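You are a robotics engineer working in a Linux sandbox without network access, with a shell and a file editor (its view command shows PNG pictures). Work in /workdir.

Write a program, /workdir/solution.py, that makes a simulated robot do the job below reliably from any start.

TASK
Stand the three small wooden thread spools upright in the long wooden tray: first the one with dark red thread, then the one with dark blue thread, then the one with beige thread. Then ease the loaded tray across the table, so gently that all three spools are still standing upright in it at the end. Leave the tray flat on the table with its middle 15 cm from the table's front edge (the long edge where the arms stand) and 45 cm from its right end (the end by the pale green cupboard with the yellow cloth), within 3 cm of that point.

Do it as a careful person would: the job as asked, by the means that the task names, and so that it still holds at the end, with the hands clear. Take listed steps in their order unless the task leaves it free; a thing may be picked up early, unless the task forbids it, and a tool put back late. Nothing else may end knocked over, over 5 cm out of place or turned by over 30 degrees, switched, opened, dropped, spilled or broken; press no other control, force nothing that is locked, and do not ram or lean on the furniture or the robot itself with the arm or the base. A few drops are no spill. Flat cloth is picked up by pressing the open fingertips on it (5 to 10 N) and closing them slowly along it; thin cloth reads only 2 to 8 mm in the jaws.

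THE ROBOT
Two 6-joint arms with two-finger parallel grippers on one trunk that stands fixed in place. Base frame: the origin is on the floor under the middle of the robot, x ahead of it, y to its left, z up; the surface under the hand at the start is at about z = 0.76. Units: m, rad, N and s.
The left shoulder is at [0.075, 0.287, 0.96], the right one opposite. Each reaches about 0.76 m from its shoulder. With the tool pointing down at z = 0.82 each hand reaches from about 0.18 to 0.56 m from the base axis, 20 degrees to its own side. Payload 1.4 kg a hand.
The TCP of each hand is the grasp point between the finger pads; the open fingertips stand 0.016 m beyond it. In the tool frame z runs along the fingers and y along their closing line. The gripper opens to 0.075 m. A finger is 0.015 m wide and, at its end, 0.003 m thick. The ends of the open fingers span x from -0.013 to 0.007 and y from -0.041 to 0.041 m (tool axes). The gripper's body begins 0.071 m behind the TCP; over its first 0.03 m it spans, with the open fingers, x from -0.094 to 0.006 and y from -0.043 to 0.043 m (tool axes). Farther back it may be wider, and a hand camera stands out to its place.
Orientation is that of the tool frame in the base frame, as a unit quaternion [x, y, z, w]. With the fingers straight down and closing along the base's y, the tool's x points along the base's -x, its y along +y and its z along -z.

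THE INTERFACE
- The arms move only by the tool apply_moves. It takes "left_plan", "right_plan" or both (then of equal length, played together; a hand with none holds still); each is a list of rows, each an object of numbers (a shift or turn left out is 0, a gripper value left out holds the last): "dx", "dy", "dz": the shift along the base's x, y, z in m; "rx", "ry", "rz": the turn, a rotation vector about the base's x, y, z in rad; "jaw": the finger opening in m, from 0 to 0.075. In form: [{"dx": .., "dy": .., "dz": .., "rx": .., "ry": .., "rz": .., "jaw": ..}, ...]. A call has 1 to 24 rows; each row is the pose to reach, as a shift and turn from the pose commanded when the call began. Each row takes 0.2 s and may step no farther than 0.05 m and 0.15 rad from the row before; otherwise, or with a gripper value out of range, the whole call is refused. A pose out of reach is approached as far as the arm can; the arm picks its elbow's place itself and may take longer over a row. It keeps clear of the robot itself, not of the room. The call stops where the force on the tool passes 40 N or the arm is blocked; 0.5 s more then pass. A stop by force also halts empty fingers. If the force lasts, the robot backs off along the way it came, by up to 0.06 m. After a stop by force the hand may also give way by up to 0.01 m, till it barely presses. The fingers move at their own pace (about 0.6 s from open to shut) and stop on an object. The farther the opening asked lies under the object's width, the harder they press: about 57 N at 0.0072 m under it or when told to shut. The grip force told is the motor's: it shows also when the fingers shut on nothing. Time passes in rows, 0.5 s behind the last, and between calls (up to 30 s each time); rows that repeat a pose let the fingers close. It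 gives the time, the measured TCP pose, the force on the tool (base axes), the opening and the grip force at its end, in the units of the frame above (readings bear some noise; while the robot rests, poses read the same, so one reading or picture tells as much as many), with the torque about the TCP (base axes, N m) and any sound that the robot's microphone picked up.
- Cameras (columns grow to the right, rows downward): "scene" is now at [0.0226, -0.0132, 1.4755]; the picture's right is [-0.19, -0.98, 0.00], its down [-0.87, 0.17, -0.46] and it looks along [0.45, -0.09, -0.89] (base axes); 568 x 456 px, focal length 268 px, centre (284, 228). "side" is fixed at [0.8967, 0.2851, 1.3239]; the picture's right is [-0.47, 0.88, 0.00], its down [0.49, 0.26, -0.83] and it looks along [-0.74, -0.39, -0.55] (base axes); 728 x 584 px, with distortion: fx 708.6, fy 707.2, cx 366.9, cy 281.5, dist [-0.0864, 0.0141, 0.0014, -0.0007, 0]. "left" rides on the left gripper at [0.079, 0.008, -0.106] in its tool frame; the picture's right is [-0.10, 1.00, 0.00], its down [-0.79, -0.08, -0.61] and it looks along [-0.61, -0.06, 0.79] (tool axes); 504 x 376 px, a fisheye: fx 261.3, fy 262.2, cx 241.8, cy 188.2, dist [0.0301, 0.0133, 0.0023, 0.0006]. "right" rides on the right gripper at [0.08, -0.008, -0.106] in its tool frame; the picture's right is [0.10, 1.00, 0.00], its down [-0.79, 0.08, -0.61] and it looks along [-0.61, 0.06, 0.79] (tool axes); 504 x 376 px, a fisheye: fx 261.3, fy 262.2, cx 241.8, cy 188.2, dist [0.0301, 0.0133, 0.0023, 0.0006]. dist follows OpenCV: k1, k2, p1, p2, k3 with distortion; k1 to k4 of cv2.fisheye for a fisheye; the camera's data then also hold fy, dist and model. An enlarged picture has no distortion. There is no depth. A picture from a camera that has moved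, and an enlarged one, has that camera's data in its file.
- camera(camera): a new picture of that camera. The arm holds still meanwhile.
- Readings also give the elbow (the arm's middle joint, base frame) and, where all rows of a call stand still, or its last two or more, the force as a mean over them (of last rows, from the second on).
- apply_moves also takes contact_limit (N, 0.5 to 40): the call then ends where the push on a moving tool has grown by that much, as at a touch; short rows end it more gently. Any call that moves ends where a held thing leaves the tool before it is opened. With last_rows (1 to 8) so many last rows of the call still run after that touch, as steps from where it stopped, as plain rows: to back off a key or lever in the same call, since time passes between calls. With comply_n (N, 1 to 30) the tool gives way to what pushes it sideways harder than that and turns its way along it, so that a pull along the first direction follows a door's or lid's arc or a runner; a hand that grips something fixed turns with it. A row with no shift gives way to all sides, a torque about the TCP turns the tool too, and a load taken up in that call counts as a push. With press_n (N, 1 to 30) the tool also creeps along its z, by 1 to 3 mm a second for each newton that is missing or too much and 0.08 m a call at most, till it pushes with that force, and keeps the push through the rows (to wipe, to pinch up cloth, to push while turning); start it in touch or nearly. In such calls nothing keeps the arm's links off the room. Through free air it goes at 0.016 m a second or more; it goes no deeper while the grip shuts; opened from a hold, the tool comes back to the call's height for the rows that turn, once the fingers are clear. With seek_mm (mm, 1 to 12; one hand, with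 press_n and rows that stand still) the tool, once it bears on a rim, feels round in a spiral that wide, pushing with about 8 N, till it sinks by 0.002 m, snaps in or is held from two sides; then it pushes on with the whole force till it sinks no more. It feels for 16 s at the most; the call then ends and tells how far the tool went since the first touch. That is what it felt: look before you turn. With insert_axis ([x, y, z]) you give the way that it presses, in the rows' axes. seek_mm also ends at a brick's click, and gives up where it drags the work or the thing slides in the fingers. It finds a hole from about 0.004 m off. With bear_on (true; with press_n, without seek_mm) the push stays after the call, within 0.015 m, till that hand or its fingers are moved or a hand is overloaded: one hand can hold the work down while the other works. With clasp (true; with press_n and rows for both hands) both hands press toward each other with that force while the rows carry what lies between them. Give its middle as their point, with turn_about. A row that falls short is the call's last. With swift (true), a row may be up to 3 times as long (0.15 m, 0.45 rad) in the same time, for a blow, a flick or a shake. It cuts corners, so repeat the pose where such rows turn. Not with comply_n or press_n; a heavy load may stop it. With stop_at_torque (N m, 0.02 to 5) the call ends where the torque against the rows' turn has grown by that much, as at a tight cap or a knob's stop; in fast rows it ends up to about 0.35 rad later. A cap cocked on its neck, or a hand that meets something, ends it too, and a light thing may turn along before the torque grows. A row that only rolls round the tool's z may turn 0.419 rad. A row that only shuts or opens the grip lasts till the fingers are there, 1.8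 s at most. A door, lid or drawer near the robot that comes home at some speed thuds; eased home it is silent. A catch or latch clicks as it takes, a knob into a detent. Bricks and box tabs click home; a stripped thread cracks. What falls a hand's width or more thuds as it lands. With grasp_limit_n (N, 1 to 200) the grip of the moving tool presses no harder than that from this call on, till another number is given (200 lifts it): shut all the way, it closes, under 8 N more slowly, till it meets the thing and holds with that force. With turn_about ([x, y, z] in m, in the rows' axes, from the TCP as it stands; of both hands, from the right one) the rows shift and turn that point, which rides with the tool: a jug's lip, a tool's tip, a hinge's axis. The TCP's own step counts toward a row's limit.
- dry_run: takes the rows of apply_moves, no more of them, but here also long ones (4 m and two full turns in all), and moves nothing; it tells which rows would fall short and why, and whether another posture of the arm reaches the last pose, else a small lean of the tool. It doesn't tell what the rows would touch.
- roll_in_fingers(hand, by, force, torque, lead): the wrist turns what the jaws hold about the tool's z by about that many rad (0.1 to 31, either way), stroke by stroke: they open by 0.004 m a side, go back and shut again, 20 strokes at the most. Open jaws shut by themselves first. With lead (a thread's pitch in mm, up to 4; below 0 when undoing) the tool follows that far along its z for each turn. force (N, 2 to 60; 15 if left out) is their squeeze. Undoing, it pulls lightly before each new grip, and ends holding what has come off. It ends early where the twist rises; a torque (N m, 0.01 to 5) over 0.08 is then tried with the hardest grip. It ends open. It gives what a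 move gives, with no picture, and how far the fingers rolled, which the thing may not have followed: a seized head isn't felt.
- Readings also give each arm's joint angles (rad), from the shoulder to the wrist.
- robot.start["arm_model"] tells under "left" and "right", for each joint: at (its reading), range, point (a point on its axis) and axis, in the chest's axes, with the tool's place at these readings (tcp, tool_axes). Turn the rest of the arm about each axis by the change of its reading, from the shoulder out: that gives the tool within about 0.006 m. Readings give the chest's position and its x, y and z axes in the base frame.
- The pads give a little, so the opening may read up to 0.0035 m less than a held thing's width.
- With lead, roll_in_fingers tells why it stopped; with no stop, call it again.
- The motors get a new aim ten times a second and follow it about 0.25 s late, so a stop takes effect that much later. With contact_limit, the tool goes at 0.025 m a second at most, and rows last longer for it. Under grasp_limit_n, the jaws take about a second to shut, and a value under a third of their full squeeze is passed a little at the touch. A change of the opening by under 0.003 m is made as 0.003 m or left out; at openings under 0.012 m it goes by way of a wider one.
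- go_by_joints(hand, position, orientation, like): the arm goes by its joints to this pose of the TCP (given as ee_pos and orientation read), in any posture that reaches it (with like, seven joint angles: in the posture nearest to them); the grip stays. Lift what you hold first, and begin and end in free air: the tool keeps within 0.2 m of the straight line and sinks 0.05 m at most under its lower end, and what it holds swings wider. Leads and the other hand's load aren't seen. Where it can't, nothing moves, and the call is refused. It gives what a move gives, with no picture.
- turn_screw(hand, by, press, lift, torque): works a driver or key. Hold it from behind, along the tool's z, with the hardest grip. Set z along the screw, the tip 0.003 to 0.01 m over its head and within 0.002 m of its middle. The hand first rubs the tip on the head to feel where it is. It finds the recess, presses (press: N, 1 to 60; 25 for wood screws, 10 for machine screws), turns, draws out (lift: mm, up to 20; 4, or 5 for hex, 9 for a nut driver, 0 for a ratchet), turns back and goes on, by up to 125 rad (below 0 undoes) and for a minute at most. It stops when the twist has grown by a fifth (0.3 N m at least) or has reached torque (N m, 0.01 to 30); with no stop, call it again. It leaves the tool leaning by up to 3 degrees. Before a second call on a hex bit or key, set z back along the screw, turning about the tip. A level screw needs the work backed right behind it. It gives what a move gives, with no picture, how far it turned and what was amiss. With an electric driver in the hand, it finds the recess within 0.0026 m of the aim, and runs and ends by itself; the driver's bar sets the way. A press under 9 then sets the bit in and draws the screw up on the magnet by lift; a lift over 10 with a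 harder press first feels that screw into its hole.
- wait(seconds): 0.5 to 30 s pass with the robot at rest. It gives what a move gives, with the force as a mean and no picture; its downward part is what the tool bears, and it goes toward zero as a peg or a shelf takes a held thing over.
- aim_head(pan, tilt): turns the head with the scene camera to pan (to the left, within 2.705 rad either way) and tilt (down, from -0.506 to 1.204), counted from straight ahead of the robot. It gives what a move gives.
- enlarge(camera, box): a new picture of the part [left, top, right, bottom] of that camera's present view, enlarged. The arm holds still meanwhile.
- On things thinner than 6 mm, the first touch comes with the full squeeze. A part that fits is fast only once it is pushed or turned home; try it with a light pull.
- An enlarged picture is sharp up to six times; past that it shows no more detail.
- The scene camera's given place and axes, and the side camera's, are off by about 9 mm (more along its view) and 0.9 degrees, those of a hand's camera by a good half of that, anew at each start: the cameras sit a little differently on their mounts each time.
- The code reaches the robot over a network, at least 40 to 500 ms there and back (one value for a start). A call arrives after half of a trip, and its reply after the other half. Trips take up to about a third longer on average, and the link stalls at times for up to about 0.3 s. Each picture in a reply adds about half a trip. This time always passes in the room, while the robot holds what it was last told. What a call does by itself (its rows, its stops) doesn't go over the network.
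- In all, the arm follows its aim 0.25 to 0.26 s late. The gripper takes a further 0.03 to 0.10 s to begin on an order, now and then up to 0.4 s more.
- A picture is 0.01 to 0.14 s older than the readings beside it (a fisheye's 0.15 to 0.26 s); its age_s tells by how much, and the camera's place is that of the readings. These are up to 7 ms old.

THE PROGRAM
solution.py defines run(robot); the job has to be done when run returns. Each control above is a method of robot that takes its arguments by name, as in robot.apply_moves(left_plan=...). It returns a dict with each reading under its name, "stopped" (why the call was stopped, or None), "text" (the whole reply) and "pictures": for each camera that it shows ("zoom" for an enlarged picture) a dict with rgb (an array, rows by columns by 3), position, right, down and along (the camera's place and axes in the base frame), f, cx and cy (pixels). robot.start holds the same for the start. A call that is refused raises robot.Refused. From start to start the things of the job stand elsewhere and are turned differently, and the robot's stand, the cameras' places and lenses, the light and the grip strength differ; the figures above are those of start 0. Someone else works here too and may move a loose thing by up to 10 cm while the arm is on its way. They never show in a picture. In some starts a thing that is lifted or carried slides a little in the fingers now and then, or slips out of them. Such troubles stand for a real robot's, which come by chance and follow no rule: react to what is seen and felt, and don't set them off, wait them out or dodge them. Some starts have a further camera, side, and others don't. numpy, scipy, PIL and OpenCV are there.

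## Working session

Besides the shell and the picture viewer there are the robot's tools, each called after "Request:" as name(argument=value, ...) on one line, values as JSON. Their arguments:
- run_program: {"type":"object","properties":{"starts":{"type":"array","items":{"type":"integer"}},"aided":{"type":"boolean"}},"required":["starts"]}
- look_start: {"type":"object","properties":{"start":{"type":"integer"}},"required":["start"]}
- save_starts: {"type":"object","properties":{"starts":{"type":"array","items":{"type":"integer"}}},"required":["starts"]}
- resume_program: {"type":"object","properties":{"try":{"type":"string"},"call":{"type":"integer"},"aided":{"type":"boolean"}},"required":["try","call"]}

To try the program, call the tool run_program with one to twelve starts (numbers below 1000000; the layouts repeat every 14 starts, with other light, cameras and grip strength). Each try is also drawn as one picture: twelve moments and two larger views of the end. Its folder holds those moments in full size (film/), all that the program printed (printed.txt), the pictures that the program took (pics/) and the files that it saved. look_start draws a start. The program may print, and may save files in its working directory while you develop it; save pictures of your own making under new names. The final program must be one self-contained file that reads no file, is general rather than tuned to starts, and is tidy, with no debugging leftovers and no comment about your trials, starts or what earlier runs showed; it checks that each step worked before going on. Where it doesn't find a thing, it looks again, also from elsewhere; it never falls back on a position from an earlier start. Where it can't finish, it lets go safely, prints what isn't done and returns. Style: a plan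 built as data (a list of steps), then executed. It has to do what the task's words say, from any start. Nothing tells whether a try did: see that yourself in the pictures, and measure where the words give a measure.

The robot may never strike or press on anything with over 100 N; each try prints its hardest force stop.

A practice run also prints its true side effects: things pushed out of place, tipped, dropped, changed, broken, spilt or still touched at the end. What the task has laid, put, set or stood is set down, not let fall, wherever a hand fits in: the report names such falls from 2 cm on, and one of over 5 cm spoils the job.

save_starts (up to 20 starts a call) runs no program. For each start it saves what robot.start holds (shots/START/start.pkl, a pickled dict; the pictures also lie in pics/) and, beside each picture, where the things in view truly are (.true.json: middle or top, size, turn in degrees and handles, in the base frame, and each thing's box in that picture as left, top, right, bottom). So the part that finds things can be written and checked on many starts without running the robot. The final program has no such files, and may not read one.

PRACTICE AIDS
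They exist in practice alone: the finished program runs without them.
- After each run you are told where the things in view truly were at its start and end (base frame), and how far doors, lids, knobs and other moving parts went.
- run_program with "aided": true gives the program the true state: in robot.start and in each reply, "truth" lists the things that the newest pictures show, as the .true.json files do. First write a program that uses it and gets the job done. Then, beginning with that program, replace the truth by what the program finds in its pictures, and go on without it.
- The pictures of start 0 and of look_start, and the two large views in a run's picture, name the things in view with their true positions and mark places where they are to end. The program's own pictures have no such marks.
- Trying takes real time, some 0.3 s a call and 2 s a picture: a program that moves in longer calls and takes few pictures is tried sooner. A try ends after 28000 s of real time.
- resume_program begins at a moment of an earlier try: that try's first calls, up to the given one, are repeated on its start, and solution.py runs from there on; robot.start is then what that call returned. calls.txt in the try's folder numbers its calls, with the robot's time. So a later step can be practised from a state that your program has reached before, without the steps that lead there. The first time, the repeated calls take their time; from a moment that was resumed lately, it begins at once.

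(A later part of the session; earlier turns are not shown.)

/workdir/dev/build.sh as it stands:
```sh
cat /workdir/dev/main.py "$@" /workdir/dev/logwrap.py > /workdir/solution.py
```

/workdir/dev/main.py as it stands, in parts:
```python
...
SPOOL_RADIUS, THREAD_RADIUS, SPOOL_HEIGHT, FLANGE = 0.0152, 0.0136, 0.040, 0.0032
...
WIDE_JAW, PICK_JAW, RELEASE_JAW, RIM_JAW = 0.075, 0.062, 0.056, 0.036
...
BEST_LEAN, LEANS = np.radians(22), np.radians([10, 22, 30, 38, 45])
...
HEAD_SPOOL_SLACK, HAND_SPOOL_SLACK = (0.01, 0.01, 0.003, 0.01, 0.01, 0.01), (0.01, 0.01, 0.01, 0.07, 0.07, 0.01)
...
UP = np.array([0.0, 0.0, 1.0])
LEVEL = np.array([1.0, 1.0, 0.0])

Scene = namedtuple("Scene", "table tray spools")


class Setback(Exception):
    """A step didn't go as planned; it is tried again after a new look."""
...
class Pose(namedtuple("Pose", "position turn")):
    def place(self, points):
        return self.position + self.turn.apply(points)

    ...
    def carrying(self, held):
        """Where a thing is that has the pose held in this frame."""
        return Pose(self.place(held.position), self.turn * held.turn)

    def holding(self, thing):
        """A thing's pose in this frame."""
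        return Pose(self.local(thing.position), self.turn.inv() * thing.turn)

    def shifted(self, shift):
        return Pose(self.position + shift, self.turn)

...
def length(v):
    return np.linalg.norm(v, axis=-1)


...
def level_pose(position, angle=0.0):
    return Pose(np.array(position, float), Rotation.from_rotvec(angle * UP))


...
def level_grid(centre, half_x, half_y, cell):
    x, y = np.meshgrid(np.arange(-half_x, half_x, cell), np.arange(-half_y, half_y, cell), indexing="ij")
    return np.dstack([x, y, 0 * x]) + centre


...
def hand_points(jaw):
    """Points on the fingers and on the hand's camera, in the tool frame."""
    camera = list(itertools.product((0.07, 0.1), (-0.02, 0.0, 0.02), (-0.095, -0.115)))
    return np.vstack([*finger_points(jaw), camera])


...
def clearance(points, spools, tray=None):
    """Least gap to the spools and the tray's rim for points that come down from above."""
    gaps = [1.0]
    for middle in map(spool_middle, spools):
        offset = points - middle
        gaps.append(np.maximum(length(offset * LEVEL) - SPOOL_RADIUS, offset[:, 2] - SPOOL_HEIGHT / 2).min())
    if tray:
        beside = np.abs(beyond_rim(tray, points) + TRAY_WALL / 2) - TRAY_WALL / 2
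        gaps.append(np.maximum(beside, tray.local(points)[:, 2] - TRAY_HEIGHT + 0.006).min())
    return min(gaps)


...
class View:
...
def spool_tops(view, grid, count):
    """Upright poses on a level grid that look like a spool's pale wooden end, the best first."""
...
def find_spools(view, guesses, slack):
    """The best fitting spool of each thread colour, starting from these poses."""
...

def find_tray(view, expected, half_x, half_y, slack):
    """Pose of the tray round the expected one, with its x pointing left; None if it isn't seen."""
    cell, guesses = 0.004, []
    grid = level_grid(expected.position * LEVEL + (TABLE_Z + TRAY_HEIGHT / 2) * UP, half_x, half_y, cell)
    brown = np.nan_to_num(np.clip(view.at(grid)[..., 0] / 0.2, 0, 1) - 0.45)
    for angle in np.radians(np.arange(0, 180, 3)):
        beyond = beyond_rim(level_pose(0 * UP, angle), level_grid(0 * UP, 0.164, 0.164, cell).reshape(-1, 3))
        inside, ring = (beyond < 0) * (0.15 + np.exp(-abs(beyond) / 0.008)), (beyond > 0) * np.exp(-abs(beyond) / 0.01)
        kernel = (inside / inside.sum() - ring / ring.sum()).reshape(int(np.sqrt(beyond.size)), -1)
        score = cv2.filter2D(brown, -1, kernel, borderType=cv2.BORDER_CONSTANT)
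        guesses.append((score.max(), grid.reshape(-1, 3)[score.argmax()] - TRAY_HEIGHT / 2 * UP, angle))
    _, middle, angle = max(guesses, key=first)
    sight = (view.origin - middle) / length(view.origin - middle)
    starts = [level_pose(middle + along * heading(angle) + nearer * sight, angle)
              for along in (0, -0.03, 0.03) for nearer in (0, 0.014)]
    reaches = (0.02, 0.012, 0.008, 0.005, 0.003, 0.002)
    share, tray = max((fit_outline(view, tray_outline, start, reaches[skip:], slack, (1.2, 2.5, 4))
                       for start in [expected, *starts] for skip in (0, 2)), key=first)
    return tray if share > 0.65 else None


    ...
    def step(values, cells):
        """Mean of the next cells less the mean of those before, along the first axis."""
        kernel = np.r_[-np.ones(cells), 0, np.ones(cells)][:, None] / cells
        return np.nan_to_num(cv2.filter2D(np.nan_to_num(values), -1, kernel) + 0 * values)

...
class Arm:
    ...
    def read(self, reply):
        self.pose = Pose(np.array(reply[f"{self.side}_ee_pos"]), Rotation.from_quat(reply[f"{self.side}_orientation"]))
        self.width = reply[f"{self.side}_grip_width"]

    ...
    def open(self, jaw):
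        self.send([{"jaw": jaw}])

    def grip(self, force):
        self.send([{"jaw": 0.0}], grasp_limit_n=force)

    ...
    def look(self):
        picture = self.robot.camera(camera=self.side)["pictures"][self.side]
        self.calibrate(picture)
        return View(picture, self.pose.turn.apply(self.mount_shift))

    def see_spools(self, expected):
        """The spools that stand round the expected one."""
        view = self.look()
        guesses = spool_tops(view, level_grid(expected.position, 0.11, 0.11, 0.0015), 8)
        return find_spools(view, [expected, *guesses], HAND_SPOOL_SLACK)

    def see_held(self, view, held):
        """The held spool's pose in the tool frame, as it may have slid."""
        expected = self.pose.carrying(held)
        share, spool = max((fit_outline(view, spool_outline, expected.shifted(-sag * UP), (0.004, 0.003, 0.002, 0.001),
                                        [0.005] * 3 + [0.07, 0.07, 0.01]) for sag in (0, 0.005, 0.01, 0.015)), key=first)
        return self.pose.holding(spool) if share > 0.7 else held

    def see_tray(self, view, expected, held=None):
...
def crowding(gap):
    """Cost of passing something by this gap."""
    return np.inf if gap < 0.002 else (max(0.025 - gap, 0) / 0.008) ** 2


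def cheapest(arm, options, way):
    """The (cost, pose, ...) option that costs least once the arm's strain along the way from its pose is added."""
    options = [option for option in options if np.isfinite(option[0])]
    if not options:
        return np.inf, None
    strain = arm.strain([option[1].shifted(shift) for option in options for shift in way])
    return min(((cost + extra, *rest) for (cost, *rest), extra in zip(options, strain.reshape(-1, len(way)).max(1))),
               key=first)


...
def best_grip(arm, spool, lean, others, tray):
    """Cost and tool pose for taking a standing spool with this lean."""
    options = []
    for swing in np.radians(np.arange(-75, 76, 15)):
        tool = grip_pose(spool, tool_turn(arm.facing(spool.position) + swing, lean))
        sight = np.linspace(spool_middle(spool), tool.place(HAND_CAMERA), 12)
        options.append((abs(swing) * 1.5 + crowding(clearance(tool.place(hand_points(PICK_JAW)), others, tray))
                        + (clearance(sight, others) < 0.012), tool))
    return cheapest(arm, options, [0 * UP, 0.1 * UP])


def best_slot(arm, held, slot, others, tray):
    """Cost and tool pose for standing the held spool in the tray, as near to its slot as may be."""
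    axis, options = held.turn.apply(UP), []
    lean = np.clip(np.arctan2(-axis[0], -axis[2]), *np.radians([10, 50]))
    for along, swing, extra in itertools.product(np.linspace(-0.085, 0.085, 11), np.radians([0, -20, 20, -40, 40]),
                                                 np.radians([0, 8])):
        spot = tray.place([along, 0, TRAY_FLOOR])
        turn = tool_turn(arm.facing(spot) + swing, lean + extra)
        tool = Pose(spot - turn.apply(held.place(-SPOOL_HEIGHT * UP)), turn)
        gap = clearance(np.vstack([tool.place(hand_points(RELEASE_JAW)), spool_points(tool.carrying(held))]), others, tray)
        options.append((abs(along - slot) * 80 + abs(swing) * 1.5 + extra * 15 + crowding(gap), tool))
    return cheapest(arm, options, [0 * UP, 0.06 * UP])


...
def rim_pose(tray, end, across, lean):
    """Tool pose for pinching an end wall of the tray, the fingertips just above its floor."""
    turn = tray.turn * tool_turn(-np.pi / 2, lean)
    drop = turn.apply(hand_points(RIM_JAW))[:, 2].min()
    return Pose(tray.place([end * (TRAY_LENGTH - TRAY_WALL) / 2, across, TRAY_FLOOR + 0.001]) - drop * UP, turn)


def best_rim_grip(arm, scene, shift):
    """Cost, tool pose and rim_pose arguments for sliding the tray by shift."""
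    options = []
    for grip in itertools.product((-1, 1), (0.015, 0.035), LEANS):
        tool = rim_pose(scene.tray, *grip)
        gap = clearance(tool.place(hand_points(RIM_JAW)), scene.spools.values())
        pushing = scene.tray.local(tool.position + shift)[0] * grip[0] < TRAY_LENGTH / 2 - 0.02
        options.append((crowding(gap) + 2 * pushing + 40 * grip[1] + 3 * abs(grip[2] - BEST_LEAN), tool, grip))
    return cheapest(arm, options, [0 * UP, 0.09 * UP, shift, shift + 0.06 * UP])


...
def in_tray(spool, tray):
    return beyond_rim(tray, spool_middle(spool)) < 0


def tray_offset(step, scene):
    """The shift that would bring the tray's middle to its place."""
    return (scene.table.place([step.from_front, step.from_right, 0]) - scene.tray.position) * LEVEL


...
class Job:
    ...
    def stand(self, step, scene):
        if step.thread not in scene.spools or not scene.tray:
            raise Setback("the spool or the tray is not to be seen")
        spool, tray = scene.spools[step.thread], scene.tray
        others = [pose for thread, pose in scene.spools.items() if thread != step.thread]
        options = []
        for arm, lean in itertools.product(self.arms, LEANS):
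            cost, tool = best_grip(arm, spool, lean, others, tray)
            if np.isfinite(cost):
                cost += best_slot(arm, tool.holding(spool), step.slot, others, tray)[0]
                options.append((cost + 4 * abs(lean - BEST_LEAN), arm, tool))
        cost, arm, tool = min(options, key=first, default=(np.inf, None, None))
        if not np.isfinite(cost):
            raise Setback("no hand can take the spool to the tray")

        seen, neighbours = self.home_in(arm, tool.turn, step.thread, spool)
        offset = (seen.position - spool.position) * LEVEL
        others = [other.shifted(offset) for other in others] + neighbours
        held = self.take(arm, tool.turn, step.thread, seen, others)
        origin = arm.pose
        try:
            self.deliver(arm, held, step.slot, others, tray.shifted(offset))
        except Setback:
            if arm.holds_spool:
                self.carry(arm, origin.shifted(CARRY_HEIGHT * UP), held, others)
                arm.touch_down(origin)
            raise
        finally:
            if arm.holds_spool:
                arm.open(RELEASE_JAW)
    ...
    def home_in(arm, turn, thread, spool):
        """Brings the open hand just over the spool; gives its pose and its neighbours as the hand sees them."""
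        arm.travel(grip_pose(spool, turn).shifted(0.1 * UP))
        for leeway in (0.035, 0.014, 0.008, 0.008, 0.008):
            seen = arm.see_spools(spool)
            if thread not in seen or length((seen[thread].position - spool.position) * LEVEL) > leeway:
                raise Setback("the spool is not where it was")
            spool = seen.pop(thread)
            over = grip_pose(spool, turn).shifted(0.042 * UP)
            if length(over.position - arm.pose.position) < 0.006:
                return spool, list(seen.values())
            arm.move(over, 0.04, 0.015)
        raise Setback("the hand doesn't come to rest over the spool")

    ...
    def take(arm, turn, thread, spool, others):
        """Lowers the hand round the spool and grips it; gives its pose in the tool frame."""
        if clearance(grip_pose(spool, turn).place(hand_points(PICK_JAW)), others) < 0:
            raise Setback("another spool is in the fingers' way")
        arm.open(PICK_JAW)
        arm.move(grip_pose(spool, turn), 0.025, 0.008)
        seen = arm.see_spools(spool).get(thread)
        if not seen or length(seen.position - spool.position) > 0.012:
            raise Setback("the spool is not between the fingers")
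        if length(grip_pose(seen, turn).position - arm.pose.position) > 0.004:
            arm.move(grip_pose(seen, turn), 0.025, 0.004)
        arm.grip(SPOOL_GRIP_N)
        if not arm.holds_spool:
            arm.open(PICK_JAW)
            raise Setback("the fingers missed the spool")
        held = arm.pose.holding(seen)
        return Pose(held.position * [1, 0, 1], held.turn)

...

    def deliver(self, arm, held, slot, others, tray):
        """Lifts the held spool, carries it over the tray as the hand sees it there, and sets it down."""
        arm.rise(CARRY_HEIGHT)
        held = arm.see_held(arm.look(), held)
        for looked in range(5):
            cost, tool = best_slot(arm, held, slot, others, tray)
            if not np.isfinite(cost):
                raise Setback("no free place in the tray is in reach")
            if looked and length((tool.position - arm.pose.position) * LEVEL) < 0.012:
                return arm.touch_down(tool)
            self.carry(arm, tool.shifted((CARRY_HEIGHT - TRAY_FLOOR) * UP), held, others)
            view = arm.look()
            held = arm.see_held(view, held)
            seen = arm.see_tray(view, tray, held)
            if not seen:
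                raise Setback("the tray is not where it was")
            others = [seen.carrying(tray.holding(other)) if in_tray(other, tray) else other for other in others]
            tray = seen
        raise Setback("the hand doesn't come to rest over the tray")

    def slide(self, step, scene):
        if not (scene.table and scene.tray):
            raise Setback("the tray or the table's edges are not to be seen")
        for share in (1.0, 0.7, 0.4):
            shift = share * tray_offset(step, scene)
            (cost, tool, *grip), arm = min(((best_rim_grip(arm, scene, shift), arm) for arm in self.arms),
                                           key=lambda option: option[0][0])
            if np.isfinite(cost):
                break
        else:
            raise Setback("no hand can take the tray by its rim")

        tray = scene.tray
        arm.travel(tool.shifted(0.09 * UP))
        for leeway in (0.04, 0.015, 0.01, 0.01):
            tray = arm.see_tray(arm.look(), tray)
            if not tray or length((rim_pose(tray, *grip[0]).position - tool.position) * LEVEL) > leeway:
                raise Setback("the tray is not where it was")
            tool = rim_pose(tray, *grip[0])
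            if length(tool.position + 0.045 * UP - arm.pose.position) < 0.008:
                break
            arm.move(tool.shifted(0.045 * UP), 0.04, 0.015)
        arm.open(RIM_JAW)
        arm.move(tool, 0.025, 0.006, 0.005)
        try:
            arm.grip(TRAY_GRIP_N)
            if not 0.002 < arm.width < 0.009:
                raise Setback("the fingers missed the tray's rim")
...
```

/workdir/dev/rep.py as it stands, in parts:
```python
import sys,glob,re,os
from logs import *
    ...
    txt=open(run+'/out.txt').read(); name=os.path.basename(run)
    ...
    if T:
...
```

```bash
cd /workdir/dev; python3 rep.py 011; cat logs.py
```

```text
011_start15 calls 171 err [5. 6.] spools [ 2 67 17] [ 3 -2 17] [  3 -68  17] Fmax 15 routes 0
011_start16 calls 140 err [ 6. -4.] spools [ 2 68 17] [-1  1 17] [  21 -103   17] Fmax 9 routes 0
011_start17 calls 147 err [1. 3.] spools [ 1 67 17] [ 1 -3 17] [  4 -66  17] Fmax 15 routes 0
011_start18 calls 200 err [ 2. -5.] spools [ 2 66 17] [ 1 -2 17] [  3 -66  17] Fmax 14 routes 0
       Stand(thread='dark blue', slot=0.0): the hand doesn't come to rest over the tray; looking again
011_start19 calls 154 err [-0.  3.] spools [10 71 17] [ 4  2 17] [  1 -70  17] Fmax 13 routes 0
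011_start20 calls 136 err [ 8. -3.] spools [ 7 66 17] [ 6  2 17] [  2 -66  17] Fmax 8 routes 0
011_start22 calls 154 err [ 6. -7.] spools [ 7 68 17] [ 5  1 17] [ -1 -69  17] Fmax 13 routes 0
011_start23 calls 143 err [ 1. -2.] spools [-1 71 17] [ 3  1 17] [  1 -68  17] Fmax 13 routes 0
011_start24 calls 149 err [ 3. -4.] spools [ 3 70 17] [ 5  0 17] [  2 -66  17] Fmax 16 routes 0
011_start25 calls 150 err [ 2. -2.] spools [ 2 69 17] [ 7  1 17] [  0 -69  17] Fmax 14 routes 0
011_start27 calls 151 err [ 2. -7.] spools [ 5 69 17] [ 3  1 17] [  0 -68  17] Fmax 13 routes 0
       Stand(thread='dark blue', slot=0.0): the spool is not where it was; looking again
        see_held [ -4   0 -13]/[ -29 -156    4] -> [-1  0 -7]/[ -29 -158    6] [0.98, 0.98]
011_start28 calls 151 err [2. 4.] spools [ 1 67 17] [ 0  0 17] [  3 -69  17] Fmax 12 routes 0
       Stand(thread='dark red', slot=0.068): the spool is not where it was; looking again
import pickle,cv2,numpy as np,glob
def load(run):
    L=pickle.load(open(f'/workdir/runs/{run}/log.pkl','rb'))
    for n,kw,r in L:
        for p in (r.get('pictures') or {}).values(): p['rgb']=cv2.imdecode(p['rgb'],1)
    return L
def spools(T): return [np.array(t['centre']) for t in T if 'spool' in t['name']]
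def tray(T):
    t=[t for t in T if t['name']=='wooden work tray']
    return t[0] if t else None
```

```bash
cd /workdir/runs; cut -c1-190 011_start16/out.txt | sed -n 85,200p; ls 011_start16 011_start16/film
```

```text
60 84.6 l d[ -0.6  -1.4 -10.6] at[436.3 105.6 808.4] err[ 3.  -0.1  3.6] F[0.1 0.  2. ] w29.9 
61 85.8 l d[ -3.7  -1.4 -14.3] at[433.8 104.9 793.3] err[ 1.2  0.7 -0.8] F[-0.3  0.   2.1] w29.9 
62 87.1 l d[-1.8 -2.1 -9.8] at[431.3 102.8 784.5] err[-0.7 -0.   1. ] F[0.2 0.8 1.6] w29.9 
63 88.2 l d[ 0.  0. -4.] at[431.6 102.9 781.3] err[0.3 0.1 0.8] F[-1.1  0.2  2.5] w29.9 
64 89.2 l d[ 0.  0. -4.] at[431.7 102.8 781.2] err[ 0.1 -0.1  3.9] F[-2.6  1.3  5.1] w29.9 
65 90.2 l d[ 0.  0. -4.] at[431.8 102.7 781.1] err[ 0.1 -0.1  3.9] F[-2.7  1.9  6.7] w29.9 
    touch_down goal [432 103 779]/[ 63 142 -15] reached [432 103 781]/[ 63 142 -15]
66 91.3 l d[0 0 0] at[432.4 101.9 775.6] err[ 0.6 -0.8 -5.5] F[-0.9  0.7  4. ] w56.1 
67 92.4 l d[ 0.   0.  10.9] at[432.  102.  775.9] err[ -0.4   0.1 -10.6] F[-1.9  1.1 -1.1] w56.1 
68 93.8 l d[ 0.4 -0.1 21.5] at[426.9 105.2 792.5] err[-5.5  3.3 -4.9] F[ 0.4  0.4 -2.4] w56.1 
69 95.1 l d[ 5.5 -3.3 15.7] at[431.2 102.1 807.6] err[-1.2  0.2 -0.6] F[ 1.6 -0.7 -2. ] w56.1 
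70 96.1 l d[ 1.2 -0.2 11.5] at[433.  101.1 819.4] err[ 0.6 -0.8  0.3] F[-1.   1.1 -2.8] w56.1 
71 97.2 l d[-0.6  0.8 10.6] at[432.4 101.4 829.7] err[ 0.  -0.5 -0.3] F[ 0.   0.8 -1.5] w56.1 
72 98.4 l d[ 0.   0.  70.3] at[433.6 101.1 901.3] err[ 1.2 -0.3  1.3] F[-0.6  1.1 -3.2] w56.1 
73 102.7 l d[-263.6  418.9   78.7] at[173.6 519.8 986. ] err[ 3.6 -0.2  6. ] F[2.1 3.4 2. ] w56.1 
74 103.7 l d[0 0 0] at[173.3 520.  986. ] err[-0.3  0.2  0. ] F[1.3 1.  0.9] w75.1 
75 scene truth [438 164 784] [435  97 784] [ 401 -132  780] [436  96 767]
76 enlarge {'camera': 'scene', 'box': [172, 176, 372, 278]}
    find_tray [438 102 759]/[ 0  0 90] [0.99, 0.99]
    find_table [ 281 -496  760]/[0 0 0]
    find_spools {'dark red': '[442 171 800]/[0 0 0]', 'dark blue': '[440 104 800]/[0 0 0]', 'beige': '[ 405 -127  800]/[0 0 0]'} [0.94, 0.93, 0.93, 0.92, 0.92]
77 109.5 r d[235.  394.7 -94.4] at[ 401.9 -126.6  887. ] err[-2.7 -0.1  1.4] F[-4.7 -2.9 -1.1] w75.1 
78 right truth [438 164 784] [435  97 784] [ 401 -132  780] [436  96 767]
    calibrate [1.0] 1.00 [0.8 3.8 7.5]
    find_spools {'beige': '[ 400 -136  794]/[-2  6  0]'} [0.94, 0.89, 0.62, 0.36, 0.36]
79 111.1 r d[ -0.8  -4.5 -32.5] at[ 404.6 -127.2  858.1] err[3.5 3.9 3.6] F[1.5 0.5 1.9] w75.1 
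80 112.4 r d[ -4.2  -8.3 -36.2] at[ 400.4 -136.3  821.5] err[ 0.  -0.8 -0.4] F[-0.1  0.2  1.6] w75.1 
81 right truth [438 164 784] [435  97 784] [ 401 -132  780] [436  96 767]
    calibrate [0.92] 1.00 [0.8 3.8 7.5]
    find_spools {'beige': '[ 402 -137  795]/[-1  5  0]'} [0.97, 0.97, 0.97, 0.96, 0.95]
82 113.6 r d[0 0 0] at[ 400.3 -136.1  820.7] err[-0.1  0.2 -0.8] F[-0.5  1.2  1.6] w61.9 
83 114.9 r d[  0.7  -0.5 -19.9] at[ 401.2 -136.5  800.9] err[0.2 0.1 0.1] F[-1.6 -0.5  0.9] w61.9 
84 116.1 r d[  0.6  -0.6 -20.1] at[ 400.3 -138.2  778.6] err[-1.5 -1.1 -2.2] F[0.1 0.2 0.3] w61.9 
85 right truth [438 164 784] [435  97 784] [ 401 -132  780] [436  96 767]
    find_spools {'beige': '[ 404 -136  795]/[-1  4  0]'} [0.99, 0.99, 0.99, 0.98, 0.97]
86 117.6 r d[3.3 1.9 2.5] at[ 401.9 -137.8  779.7] err[-1.7 -1.5 -1.4] F[-3.5 -0.3  1.6] w61.9 
87 120.6 r d[0 0 0] at[ 403.6 -137.3  780.8] err[1.7 0.5 1.1] F[-2.4 -0.2  1.2] w30.3 
88 122.2 r d[ 0.   0.  10.3] at[ 400.2 -139.   783.2] err[-3.4 -1.7 -7.9] F[-0.3  1.  -2.6] w30.3 
89 123.7 r d[ 3.4  1.7 18.3] at[ 404.4 -135.5  801.9] err[0.8 1.8 0.4] F[-2.4 -0.9 -0.4] w30.3 
90 124.7 r d[-0.8 -1.8  9.9] at[ 403.4 -138.5  811.1] err[-0.2 -1.2 -0.7] F[-0.3  1.2 -4.1] w30.3 
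91 right truth [438 164 784] [435  97 784] [ 401 -135  810] [436  96 767]
    see_held [ -6   0 -13]/[  36 -151   -7] -> [ -5  -1 -14]/[  36 -151   -7] [0.94, 0.93]
92 126.3 r d[ 6.7 32.6  1.1] at[ 412.3 -107.6  820.8] err[ 2.2 -1.7  8.6] F[-4.3 -3.3  0.2] w30.3 
93 127.5 r d[ 4.4 34.3 -7.5] at[417.8 -71.4 813.8] err[1.1 1.9 0.5] F[-4.4 -3.6  1.4] w30.3 
94 128.7 r d[ 5.6 30.7  0.6] at[424.6 -41.  814.6] err[ 1.2 -0.3  0.2] F[-4.3 -3.8  0.3] w30.3 
95 130.0 r d[ 5.4 32.9  0.9] at[430.   -7.9 816.9] err[-0.   0.2  1.4] F[-5.  -4.4  0.5] w30.3 
96 131.2 r d[ 6.7 32.4 -0.3] at[437.1  24.6 815.8] err[ 0.4  0.1 -0.8] F[-4.7 -3.9  0. ] w30.3 
97 right truth [438 164 784] [435  97 784] [435  29 815] [436  96 767]
    see_held [ -5  -1 -14]/[  36 -151   -7] -> [ -5  -1 -14]/[  36 -151   -7] [0.96, 0.92]
    find_tray [437  91 753]/[ 1  2 90] [1.0, 1.0]
98 133.2 r d[  0.4  -0.4 -13.8] at[438.5  26.1 805.8] err[1.  1.9 3.8] F[ 0.4 -0.2  2.4] w30.3 
99 134.6 r d[ -0.5  -2.2 -17.6] at[438.1  24.4 788.4] err[0.1 0.5 0.2] F[-0.1  1.2  2.4] w30.3 
100 135.7 r d[ 0.  0. -4.] at[437.6  24.4 785.5] err[-0.5  0.   1.1] F[-0.4 -0.4  2.8] w30.3 
101 137.3 r d[ 0.  0. -4.] at[437.8  24.6 785.2] err[0.2 0.2 3.7] F[-0.8 -1.4  3.9] w30.3 
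102 138.4 r d[ 0.  0. -4.] at[438.4  24.2 785.2] err[ 0.6 -0.4  4. ] F[-0.9 -1.3  6.4] w30.3 
    touch_down goal [438  24 783]/[-54 146  12] reached [438  24 785]/[-54 146  12]
103 139.4 r d[0 0 0] at[439.1  25.3 781.3] err[ 0.7  1.1 -3.9] F[1.3 0.3 2.2] w56.1 
104 140.5 r d[0.  0.  9.7] at[437.7  23.4 779.1] err[ -1.4  -1.9 -11.9] F[1.2 0.2 0.3] w56.1 
105 142.0 r d[ 1.4  1.9 21.7] at[434.7  21.8 790.5] err[ -4.4  -3.5 -10.3] F[-0.1  0.  -2. ] w56.1 
106 143.4 r d[ 4.4  3.5 20. ] at[439.8  25.5 810.3] err[ 0.7  0.2 -0.2] F[-0.3  0.2 -2.4] w56.1 
107 144.5 r d[-0.7 -0.2 10. ] at[440.7  26.5 821.9] err[1.6 1.2 1.6] F[ 0.2  0.  -1.5] w56.1 
108 145.6 r d[-1.6 -1.2  8.1] at[438.2  24.  828.5] err[-0.9 -1.3 -1.5] F[ 1.5 -0.3 -2. ] w56.1 
109 146.8 r d[ 0.   0.  71.5] at[438.9  24.6 901. ] err[0.7 0.6 1. ] F[ 0.8 -0.6 -1.9] w56.1 
110 152.3 r d[-268.9 -544.6   79. ] at[ 171.4 -520.1  989. ] err[ 1.4 -0.1  9. ] F[-0.4  1.4 -1.1] w56.1 
111 153.3 r d[0 0 0] at[ 170.3 -519.6  989.1] err[-1.1  0.5  0.1] F[0.9 0.1 1. ] w75.1 
112 scene truth [438 164 784] [435  97 784] [437  30 784] [436  96 767]
113 enlarge {'camera': 'scene', 'box': [172, 176, 372, 278]}
    find_tray [438 102 759]/[ 0  0 90] [0.99, 0.99]
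    find_table [ 281 -496  760]/[0 0 0]
    find_spools {'dark red': '[443 171 800]/[0 0 0]', 'dark blue': '[440 104 800]/[0 0 0]', 'beige': '[442  36 800]/[0 0 0]'} [0.97, 0.97, 0.97, 0.88, 0.86]
114 160.0 r d[ 253.8  489.1 -116.7] at[422.9 -27.7 874.9] err[-1.2  2.8  2.5] F[-5.  -5.5 -1. ] w75.1 
115 right truth [438 164 784] [435  97 784] [437  30 784] [436  96 767]
    calibrate [0.97] 1.00 [0.8 3.8 7.5]
    find_tray [432  88 753]/[ 2  3 90] [0.95, 0.95]
116 161.5 r d[ -2.1  -8.3 -26.1] at[422.6 -33.7 852.7] err[1.8 2.3 3.9] F[-0.4  0.9  2.2] w75.1 
117 162.9 r d[ -3.8 -10.6 -30. ] at[418.6 -44.9 823.4] err[-0.2 -0.6  0.7] F[-4.1 -1.9  1.1] w75.1 
118 right truth [438 164 784] [435  97 784] [455  -7 784] [436  96 767]
    calibrate [0.92] 1.00 [0.8 3.8 7.5]
    find_tray [439  88 752]/[ 2  1 90] [0.88, 0.88]
119 166.6 r d[0 0 0] at[418.9 -45.5 822.2] err[ 0.3 -0.6 -1.2] F[-1.2 -1.3  1.7] w36.0 
120 168.2 r d[  2.6   0.3 -24.6] at[422.2 -43.4 798.1] err[0.7 1.8 0.5] F[ 0.3 -0.2  2.5] w36.0 
121 169.9 r d[  1.9  -1.6 -25.1] at[423.  -45.6 776.8] err[-1.1 -0.6  3.8] F[-2.6 -1.3  4.3] w36.0 
122 172.5 r d[0 0 0] at[426.3 -42.7 776.9] err[3.3 2.9 0.1] F[-2.   0.3  3.6] w4.4 
123 174.7 r d[ -2.8 -36.7   0. ] at[428.3 -68.5 776.5] err[ 4.8 10.9 -0.4] F[2.5 4.5 2.9] w4.8 
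124 177.4 r d[ -7.5 -47.6   0.4] at[ 425.7 -118.3  776.4] err[ 4.9 -2.2 -0.5] F[2.1 4.3 2.2] w4.4 
125 179.8 r d[ -7.7 -34.5   0.5] at[ 421.5 -153.   776.4] err[ 3.5 -0.2 -0.5] F[1.9 3.6 2.6] w4.4 
126 182.0 r d[ -6.3 -36.5   0.5] at[ 416.2 -191.4  776.6] err[ 1.  -1.9 -0.3] F[4.2 3.4 1.2] w4.4 
127 scene truth [429  14 784] [426 -53 784] [ 448 -156  784] [427 -54 767]
128 enlarge {'camera': 'scene', 'box': [172, 176, 372, 278]}
    find_tray [429 -48 758]/[ 0  0 91] [0.87, 0.87]
129 183.8 r d[0 0 0] at[ 415.1 -199.1  776.5] err[-1.1 -7.7 -0.1] F[3.9 1.3 3.2] w36.4 
130 184.8 r d[ 0.   0.  10.7] at[ 406.2 -202.1  777.9] err[-8.9 -3.  -9.3] F[ 4.4  1.8 -1.6] w36.4 
131 186.3 r d[ 8.9  3.  20. ] at[ 403.5 -202.2  791.6] err[-11.6  -3.1  -6.3] F[-2.  -0.1 -2.8] w36.4 
132 187.8 r d[11.6  3.1 17. ] at[ 415.1 -199.   809.6] err[0.  0.1 1. ] F[-1.5  0.7 -2.3] w36.4 
133 188.8 r d[ 0.  -0.1  9.7] at[ 415.7 -198.1  819.5] err[0.6 1.  0.2] F[ 1.   0.3 -4. ] w36.4 
134 189.9 r d[-0.6 -1.  10.5] at[ 414.8 -199.   830.1] err[-0.3  0.1  0.1] F[ 0.  -0.1 -2.9] w36.4 
135 191.2 r d[ 0.   0.  69.9] at[ 417.8 -198.9  900.8] err[3.  0.1 0.8] F[-1.   0.6 -2.9] w36.4 
136 195.0 r d[-247.8 -321.1   79.2] at[ 170.7 -519.3  982.5] err[0.7 0.7 2.5] F[-0.8  2.2 -4. ] w36.4 
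137 196.1 r d[0 0 0] at[ 170.3 -519.1  983.2] err[-0.4  0.2  0.7] F[ 1.1 -0.1 -1.4] w75.1 
138 scene truth [428  14 784] [425 -53 784] [ 447 -157  784] [426 -54 767]
139 enlarge {'camera': 'scene', 'box': [172, 176, 372, 278]}
    find_tray [429 -48 756]/[ 0  0 91] [0.99, 0.99]
    find_table [ 282 -496  760]/[0 0 0]
    find_spools {'dark red': '[435  20 800]/[0 0 0]', 'dark blue': '[432 -48 800]/[0 0 0]', 'beige': '[ 455 -152  800]/[0 0 0]'} [0.97, 0.97, 0.9, 0.88, 0.86]
PRINT Done: the spools stand in the tray, and the tray is in its place.
011_start16:
calls.txt
film
film.png
log.pkl
out.txt
pics
printed.txt
solution.py

011_start16/film:
00_0s.png
01_17s.png
02_34s.png
03_51s.png
04_69s.png
05_86s.png
06_103s.png
07_116s.png
08_138s.png
09_163s.png
10_182s.png
11_197s.png
```

```bash
cd /workdir/runs; grep -n "come to rest" 011_start18/out.txt; cut -c1-190 011_start18/out.txt | sed -n 62,150p | grep -v "^ *calibrate"
```

```text
118:PRINT Stand(thread='dark blue', slot=0.0): the hand doesn't come to rest over the tray; looking again
    find_spools {'dark red': '[532 122 799]/[-1  5  0]', 'dark blue': '[419  83 800]/[0 3 0]'} [0.98, 0.98, 0.98, 0.98, 0.98]
44 70.7 l d[  2.5   0.4 -27.9] at[419.6  78.9 862. ] err[ 3.6 -3.6  5.6] F[-1.  -0.2  2. ] w75.0 
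45 72.3 l d[ -1.1   4.1 -33.5] at[417.6  83.7 827.9] err[-0.9  0.7 -0.6] F[-4.9  1.8  1.3] w75.0 
46 left truth [530 125 784] [419  87 780] [374 -55 780] [528  58 767]
    find_spools {'dark red': '[534 124 800]/[1 4 0]', 'dark blue': '[419  86 801]/[-1  2  0]'} [1.0, 1.0, 1.0, 1.0, 0.81]
47 74.3 l d[0 0 0] at[417.7  84.2 826.8] err[ 0.1  0.5 -1.1] F[-1.  -0.9  1.8] w63.3 
48 75.7 l d[  0.5   1.1 -19.7] at[419.5  84.8 810.5] err[ 1.3 -0.5  3.4] F[ 0.  -0.2  1.8] w63.3 
49 77.0 l d[ -0.7   1.5 -23.2] at[419.7  87.1 787. ] err[ 0.9  0.8 -0.3] F[ 0.2 -0.6  2.3] w63.3 
50 left truth [530 125 784] [419  87 780] [374 -55 780] [528  58 767]
    find_spools {'dark blue': '[420  86 801]/[-1  2  0]'} [0.99, 0.99, 0.98, 0.98, 0.98]
51 81.0 l d[0 0 0] at[419.7  87.4 786. ] err[ 0.   0.3 -1. ] F[-1.1 -0.2  1.3] w30.2 
52 82.1 l d[ 0.   0.  10.3] at[418.2  88.2 786.4] err[-1.5  0.8 -9.9] F[ 0.  -0.4 -1.6] w30.2 
53 83.7 l d[ 1.5 -0.8 20.3] at[415.3  90.3 804.2] err[-4.4  2.9 -2.5] F[-1.  -0.4 -2.7] w30.2 
54 85.0 l d[ 4.4 -2.9 12.8] at[421.2  86.9 817.4] err[ 1.5 -0.5  0.4] F[ 2.7 -2.6 -2.6] w30.2 
55 left truth [530 125 784] [421  88 812] [374 -55 780] [528  58 767]
    see_held [ -6   0 -13]/[ -42 -151    6] -> [ -7  -1 -14]/[ -42 -152    9] [0.99, 0.56]
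56 86.8 l d[ 26.2 -11.4  -0.4] at[448.4  73.  826.2] err[ 1.  -2.5  9.2] F[-5.8  3.2 -0.4] w30.2 
57 88.1 l d[25.2 -8.9 -9.6] at[473.8  63.2 818.3] err[ 0.2 -0.9  1.7] F[-1.9  1.   0.3] w30.2 
58 89.5 l d[ 25.9 -10.5  -2. ] at[500.6  53.3 815.7] err[ 0.9  0.6 -0.6] F[-7.1  3.3  0.3] w30.2 
59 91.0 l d[ 25.3 -11.9   0.2] at[525.7  42.1 816.9] err[-0.2  0.7  1. ] F[-10.1   5.3   0.4] w30.2 
60 left truth [530 125 784] [526  42 811] [374 -55 780] [528  58 767]
    see_held [ -7  -1 -14]/[ -42 -152    9] -> [ -7   0 -14]/[ -42 -152    9] [1.0, 0.99]
    find_tray [529  56 760]/[ 0  2 91] [0.9, 0.9]
61 93.3 l d[ 2.9 14.6 -1.2] at[529.7  56.2 813.1] err[ 1.1 -0.5 -2.6] F[ 0.4 -0.5 -0.8] w30.2 
62 left truth [530 125 784] [530  56 807] [374 -55 780] [528  58 767]
    see_held [ -7   0 -14]/[ -42 -152    9] -> [ -7   1 -13]/[ -42 -152    9] [0.93, 0.93]
    find_tray [529  57 761]/[ 0  2 90] [0.92, 0.92]
63 95.8 l d[ -1.8 -16.2   4.6] at[525.2  43.7 815.1] err[-2.7  3.7 -2.6] F[-1.8  1.4  1.7] w30.2 
64 96.7 l d[ 2.7 -3.7  2.6] at[529.1  38.6 821.2] err[ 1.2 -1.4  3.5] F[-9.4  5.7 -0.1] w30.2 
65 left truth [530 125 784] [530  40 815] [374 -55 780] [528  58 767]
    see_held [ -7   1 -13]/[ -42 -152    9] -> [ -7   0 -13]/[ -42 -152    9] [0.99, 0.98]
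    find_tray [528  54 760]/[ 0  2 91] [0.91, 0.91]
66 99.0 l d[-1.7 16.4 -4.7] at[527.4  54.3 808.1] err[ 0.  -0.7 -8.4] F[ 6.  -4.6 -1.2] w30.2 
67 100.0 l d[-0.   0.7  8.4] at[524.6  55.6 811.7] err[-2.8  0.6 -4.8] F[ 3.2 -1.8 -2.2] w30.2 
68 100.9 l d[ 2.8 -0.6  4.8] at[526.9  55.4 815.8] err[-0.5  0.4 -0.7] F[-6.4  2.6 -2. ] w30.2 
69 left truth [530 125 784] [527  55 810] [374 -55 780] [528  58 767]
    see_held [ -7   0 -13]/[ -42 -152    9] -> [ -7   1 -14]/[ -42 -152    9] [0.97, 0.6]
    find_tray [529  57 761]/[ 0  3 91] [0.88, 0.88]
70 103.1 l d[  0.8 -15.5   1.4] at[528.3  40.4 824.7] err[0.6 0.5 7.5] F[-0.2  0.9 -0.4] w30.2 
71 104.0 l d[-0.6 -0.5 -7.5] at[531.7  38.2 826.4] err[ 4.  -1.7  9.2] F[-9.4  5.5 -0.1] w30.0 
72 105.0 l d[-4.   1.7 -9.2] at[529.9  38.5 818.9] err[ 2.2 -1.4  1.7] F[-2.4  1.8  1.7] w30.0 
73 left truth [530 125 784] [531  40 813] [374 -55 780] [528  58 767]
    see_held [ -7   1 -14]/[ -42 -152    9] -> [ -6   0 -13]/[ -42 -152    9] [0.99, 0.99]
    find_tray [528  55 760]/[ 0  2 91] [0.9, 0.9]
74 107.0 l d[-27.5  12.2  -0.5] at[499.2  52.6 806.6] err[ -3.2   1.9 -11.8] F[ 6.8 -3.7 -0.7] w30.0 
75 108.4 l d[-24.4  10.4  11.3] at[474.3  64.1 817.3] err[-0.5  1.1 -0.6] F[ 5.5 -2.6 -1.9] w30.0 
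76 109.8 l d[-27.   11.1   0.2] at[448.   75.6 817.5] err[0.7 0.4 0. ] F[ 0.9 -0.6 -0.7] w30.0 
77 111.2 l d[-28.3  11.8  -0.5] at[419.1  86.9 818.2] err[-0.6 -0.5  1.2] F[ 4.2 -2.3 -1.7] w30.0 
78 112.6 l d[  0.3   0.3 -13.6] at[422.3  84.8 814.8] err[ 2.9 -2.4 10.2] F[-1.8  1.3  1.5] w30.0 
79 114.4 l d[ -2.6   2.6 -23.8] at[419.3  86.5 790.5] err[-0.4 -0.9 -0.5] F[-0.2  0.8  2.4] w30.0 
80 115.5 l d[ 0.  0. -4.] at[418.6  86.6 785.8] err[-0.7  0.1 -0.7] F[-1.4  0.1  1.9] w30.0 
81 116.7 l d[ 0.  0. -4.] at[418.8  86.9 785.4] err[0.2 0.3 3.6] F[-1.1  0.   4.6] w30.0 
82 117.8 l d[ 0.  0. -4.] at[418.9  86.8 785.3] err[ 0.1 -0.1  3.9] F[-1.   1.   7.2] w30.0 
    touch_down goal [420  87 786]/[ 42 153  -8] reached [419  87 785]/[ 42 153  -9]
83 119.4 l d[0 0 0] at[418.8  86.5 785.9] err[-0.1 -0.3  0.6] F[0.7 1.  0.8] w56.0 
PRINT Stand(thread='dark blue', slot=0.0): the hand doesn't come to rest over the tray; looking again
84 120.5 l d[ 0.  0. 11.] at[418.8  86.9 785.2] err[  0.    0.4 -11.7] F[ 2.1 -1.  -0.4] w56.0 
85 122.1 l d[ 0.  -0.4 22.7] at[415.1  88.7 799.7] err[-3.7  2.2 -8.2] F[ 3.4 -0.7 -2.4] w56.0 
86 123.6 l d[ 3.7 -2.2 19.3] at[419.7  86.8 818.9] err[ 0.9  0.3 -0.1] F[-0.8 -0.8 -2. ] w56.0 
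87 124.7 l d[-0.9 -0.3 11.1] at[418.6  85.8 829.5] err[-0.2 -0.7 -0.5] F[-0.8  0.4 -2.5] w56.0 
88 126.1 l d[ 0.   0.  70.5] at[420.   85.2 899.8] err[ 1.4 -0.6 -0.2] F[-1.1  0.3 -1.7] w56.0 
89 130.6 l d[-250.   434.8   80.2] at[170.9 520.7 987.2] err[0.9 0.7 7.2] F[4.  2.6 1.2] w56.0 
90 131.8 l d[0 0 0] at[171.  520.3 987. ] err[ 0.1 -0.4 -0.2] F[2.  2.  1.7] w75.0 
91 scene truth [530 125 784] [420  89 780] [374 -55 780] [528  58 767]
92 enlarge {'camera': 'scene', 'box': [140, 162, 397, 293]}
    find_tray [525  55 738]/[ 0  0 90] [0.99, 0.99]
    find_table [ 324 -508  760]/[0 0 0]
    find_spools {'dark red': '[531 123 799]/[0 0 0]', 'beige': '[373 -59 801]/[0 0 0]', 'dark blue': '[418  86 800]/[0 0 0]'} [1.0, 1.0, 0.99, 0.98, 0.98]
93 138.8 l d[ 247.3 -434.3 -100.8] at[415.6  86.  889. ] err[-2.7  0.   2.8] F[-6.   4.1 -1.4] w75.0 
94 left truth [530 125 784] [420  89 780] [374 -55 780] [528  58 767]
    find_spools {'dark blue': '[419  86 800]/[0 2 0]', 'dark red': '[530 123 800]/[-1  4  0]'} [0.99, 0.98, 0.98, 0.98, 0.98]
95 140.7 l d[  1.5  -0.2 -30.3] at[419.5  83.2 862. ] err[ 2.4 -2.6  3.3] F[ 1.7 -0.5  1.1] w75.0 
96 142.0 l d[ -0.8   2.4 -33.6] at[418.6  85.2 828.9] err[-0.1 -0.4  0.5] F[-3.1  1.   2. ] w75.0 
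97 left truth [530 125 784] [420  89 780] [374 -55 780] [528  58 767]
    find_spools {'dark red': '[526 125 802]/[0 2 0]', 'dark blue': '[420  88 801]/[-1  2  0]'} [1.0, 1.0, 1.0, 1.0, 0.79]
98 144.1 l d[0 0 0] at[417.7  86.1 826.6] err[-0.9  0.9 -2.3] F[-0.3  1.7  1.5] w62.0 
99 145.5 l d[  1.    1.  -19.7] at[420.3  86.4 809.7] err[ 1.6 -0.7  2.8] F[ 0.  -0.4  1.7] w62.0 
100 146.8 l d[ -0.5   1.6 -22.6] at[420.4  88.4 785.8] err[ 0.6  0.4 -1.3] F[ 2.9 -2.   0.6] w62.0 
101 left truth [530 125 784] [420  89 780] [374 -55 780] [528  58 767]
    find_spools {'dark blue': '[421  89 800]/[-1  2  0]'} [0.99, 0.99, 0.99, 0.99, 0.97]
102 150.5 l d[0 0 0] at[420.1  89.1 785. ] err[-0.3  0.7 -0.8] F[ 1.4 -1.9  0.7] w30.2 
103 151.6 l d[ 0.   0.  10.3] at[417.4  90.4 785.5] err[-2.7  1.3 -9.8] F[-0.8 -1.  -1.8] w30.2 
104 153.2 l d[ 2.7 -1.3 20.2] at[417.7  90.1 804.7] err[-2.4  1.  -1. ] F[ 4.4 -2.6 -2.5] w30.2 
105 154.4 l d[ 2.4 -1.  11.3] at[420.9  89.7 815.5] err[ 0.8  0.6 -0.5] F[-0.7  1.  -1.7] w30.2 
106 left truth [530 125 784] [421  90 811] [374 -55 780] [528  58 767]
    see_held [ -6   0 -14]/[ -42 -152    6] -> [ -7  -1 -14]/[ -42 -153   10] [0.97, 0.6]
```

```bash
cd /workdir/dev; cp main.py main_v1.py; python3 - <<'EOF'
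s=open('main.py').read()
def rep(a,b,n=1):
    global s
    assert s.count(a)==n,(a,s.count(a))
    s=s.replace(a,b)
rep('''Scene = namedtuple("Scene", "table tray spools")
''','''Scene = namedtuple("Scene", "table tray spools")  # spools: poses by thread
Option = namedtuple("Option", "cost tool choice", defaults=(np.inf, None, None))
''')
rep('''    for middle in map(spool_middle, spools):''','''    for middle in map(spool_middle, spools.values()):''')
rep('''    def see_spools(self, expected):
        """The spools that stand round the expected one."""
        view = self.look()
        guesses = spool_tops(view, level_grid(expected.position, 0.11, 0.11, 0.0015), 8)
        return find_spools(view, [expected, *guesses], HAND_SPOOL_SLACK)

''','')
rep('''def find_tray(view, expected''','''def spools_round(view, expected):
    """The spools that a hand's camera shows round the expected pose of one."""
    guesses = spool_tops(view, level_grid(expected.position, 0.11, 0.11, 0.0015), 8)
    return find_spools(view, [expected, *guesses], HAND_SPOOL_SLACK)


def find_tray(view, expected''')
rep('''    """The (cost, pose, ...) option that costs least once the arm's strain along the way from its pose is added."""
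    options = [option for option in options if np.isfinite(option[0])]
    if not options:
        return np.inf, None
    strain = arm.strain([option[1].shifted(shift) for option in options for shift in way])
    return min(((cost + extra, *rest) for (cost, *rest), extra in zip(options, strain.reshape(-1, len(way)).max(1))),
               key=first)
''','''    """The option that costs least once the arm's strain at these shifts from its tool pose is added."""
    options = [option for option in options if np.isfinite(option.cost)]
    if not options:
        return Option()
    strain = arm.strain([option.tool.shifted(shift) for option in options for shift in way])
    return min((option._replace(cost=option.cost + extra)
                for option, extra in zip(options, strain.reshape(-1, len(way)).max(1))), key=first)
''')
rep('''    """Cost and tool pose for taking a standing spool with this lean."""''','''    """The best way of taking a standing spool with this lean."""''')
rep('''        options.append((abs(swing) * 1.5 + crowding(clearance(tool.place(hand_points(PICK_JAW)), others, tray))
                        + (clearance(sight, others) < 0.012), tool))''','''        gap = clearance(tool.place(hand_points(PICK_JAW)), others, tray)
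        options.append(Option(abs(swing) * 1.5 + crowding(gap) + (clearance(sight, others) < 0.012), tool))''')
rep('''    """Cost and tool pose for standing the held spool in the tray, as near to its slot as may be."""''','''    """The best way of standing the held spool in the tray, as near to its slot as may be."""''')
rep('''        options.append((abs(along - slot) * 80 + abs(swing) * 1.5 + extra * 15 + crowding(gap), tool))''','''        options.append(Option(abs(along - slot) * 80 + abs(swing) * 1.5 + extra * 15 + crowding(gap), tool, along))''')
rep('''    """Cost, tool pose and rim_pose arguments for sliding the tray by shift."""''','''    """The best way of holding the tray to slide it by shift; its choice is the arguments of rim_pose."""''')
rep('''scene.spools.values())''','''scene.spools)''')
rep('''        options.append((crowding(gap) + 2 * pushing''','''        options.append(Option(crowding(gap) + 2 * pushing''')
rep('''        others = [pose for thread, pose in scene.spools.items() if thread != step.thread]
''','''        others = without(scene.spools, step.thread)
''')
rep('''            cost, tool = best_grip(arm, spool, lean, others, tray)
            if np.isfinite(cost):
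                cost += best_slot(arm, tool.holding(spool), step.slot, others, tray)[0]
                options.append((cost + 4 * abs(lean - BEST_LEAN), arm, tool))
        cost, arm, tool = min(options, key=first, default=(np.inf, None, None))
''','''            cost, tool, _ = best_grip(arm, spool, lean, others, tray)
            if np.isfinite(cost):
                cost += best_slot(arm, tool.holding(spool), step.slot, others, tray).cost
                options.append(Option(cost + 4 * abs(lean - BEST_LEAN), tool, arm))
        cost, tool, arm = min(options, key=first, default=Option())
''')
rep('''        others = [other.shifted(offset) for other in others] + neighbours
''','''        others = {thread: other.shifted(offset) for thread, other in others.items()} | neighbours
''')
rep('''            self.deliver(arm, held, step.slot, others, tray.shifted(offset))''','''            self.deliver(arm, held, step, others, tray.shifted(offset))''')
rep('''            seen = arm.see_spools(spool)
''','''            seen = spools_round(arm.look(), spool)
''')
rep('''return spool, list(seen.values())''','''return spool, seen''')
rep('''        seen = arm.see_spools(spool).get(thread)''','''        seen = spools_round(arm.look(), spool).get(thread)''')
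rep('''    def deliver(self, arm, held, slot, others, tray):''','''    def deliver(self, arm, held, step, others, tray):''')
rep('''        held = arm.see_held(arm.look(), held)
        for looked in range(5):
            cost, tool = best_slot(arm, held, slot, others, tray)
''','''        held, slot = arm.see_held(arm.look(), held), step.slot
        for looked in range(5):
            cost, tool, slot = best_slot(arm, held, slot, others, tray)
''')
rep('''            held = arm.see_held(view, held)
            seen = arm.see_tray(view, tray, held)
''','''            held = arm.see_held(view, held)
            neighbours = without(spools_round(view, tool.carrying(held)), step.thread)
            seen = arm.see_tray(view, tray, held)
''')
rep('''            others = [seen.carrying(tray.holding(other)) if in_tray(other, tray) else other for other in others]
            tray = seen
''','''            others, tray = moved_along(others, tray, seen) | neighbours, seen
''')
rep('''def tray_offset(step''','''def moved_along(spools, tray, moved):
    """The spools' poses once those in the tray have gone with it."""
    return {thread: moved.carrying(tray.holding(spool)) if in_tray(spool, tray) else spool
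            for thread, spool in spools.items()}


def without(spools, thread):
    return {other: spool for other, spool in spools.items() if other != thread}


def tray_offset(step''')
rep('''            (cost, tool, *grip), arm = min(((best_rim_grip(arm, scene, shift), arm) for arm in self.arms),
                                           key=lambda option: option[0][0])''','''            (cost, tool, grip), arm = min(((best_rim_grip(arm, scene, shift), arm) for arm in self.arms),
                                          key=lambda pair: pair[0].cost)''')
rep('''            tray = arm.see_tray(arm.look(), tray)
            if not tray or length((rim_pose(tray, *grip[0]).position - tool.position) * LEVEL) > leeway:
                raise Setback("the tray is not where it was")
            tool = rim_pose(tray, *grip[0])
''','''            view = arm.look()
            spools = spools_round(view, level_pose(tool.position * LEVEL + (tray.position + SPOOL_HEIGHT) * UP))
            tray = arm.see_tray(view, tray)
            if not tray or length((rim_pose(tray, *grip).position - tool.position) * LEVEL) > leeway:
                raise Setback("the tray is not where it was")
            tool = rim_pose(tray, *grip)
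            if clearance(tool.place(hand_points(RIM_JAW)), spools) < 0:
                raise Setback("a spool is in the fingers' way")
''')
open('main.py','w').write(s)
EOF
sh build.sh; python3 -c "import ast;ast.parse(open('/workdir/solution.py').read())"; python3 -m pyflakes main.py 2>&1 | head
```

```text
python3.13: No module named pyflakes
```

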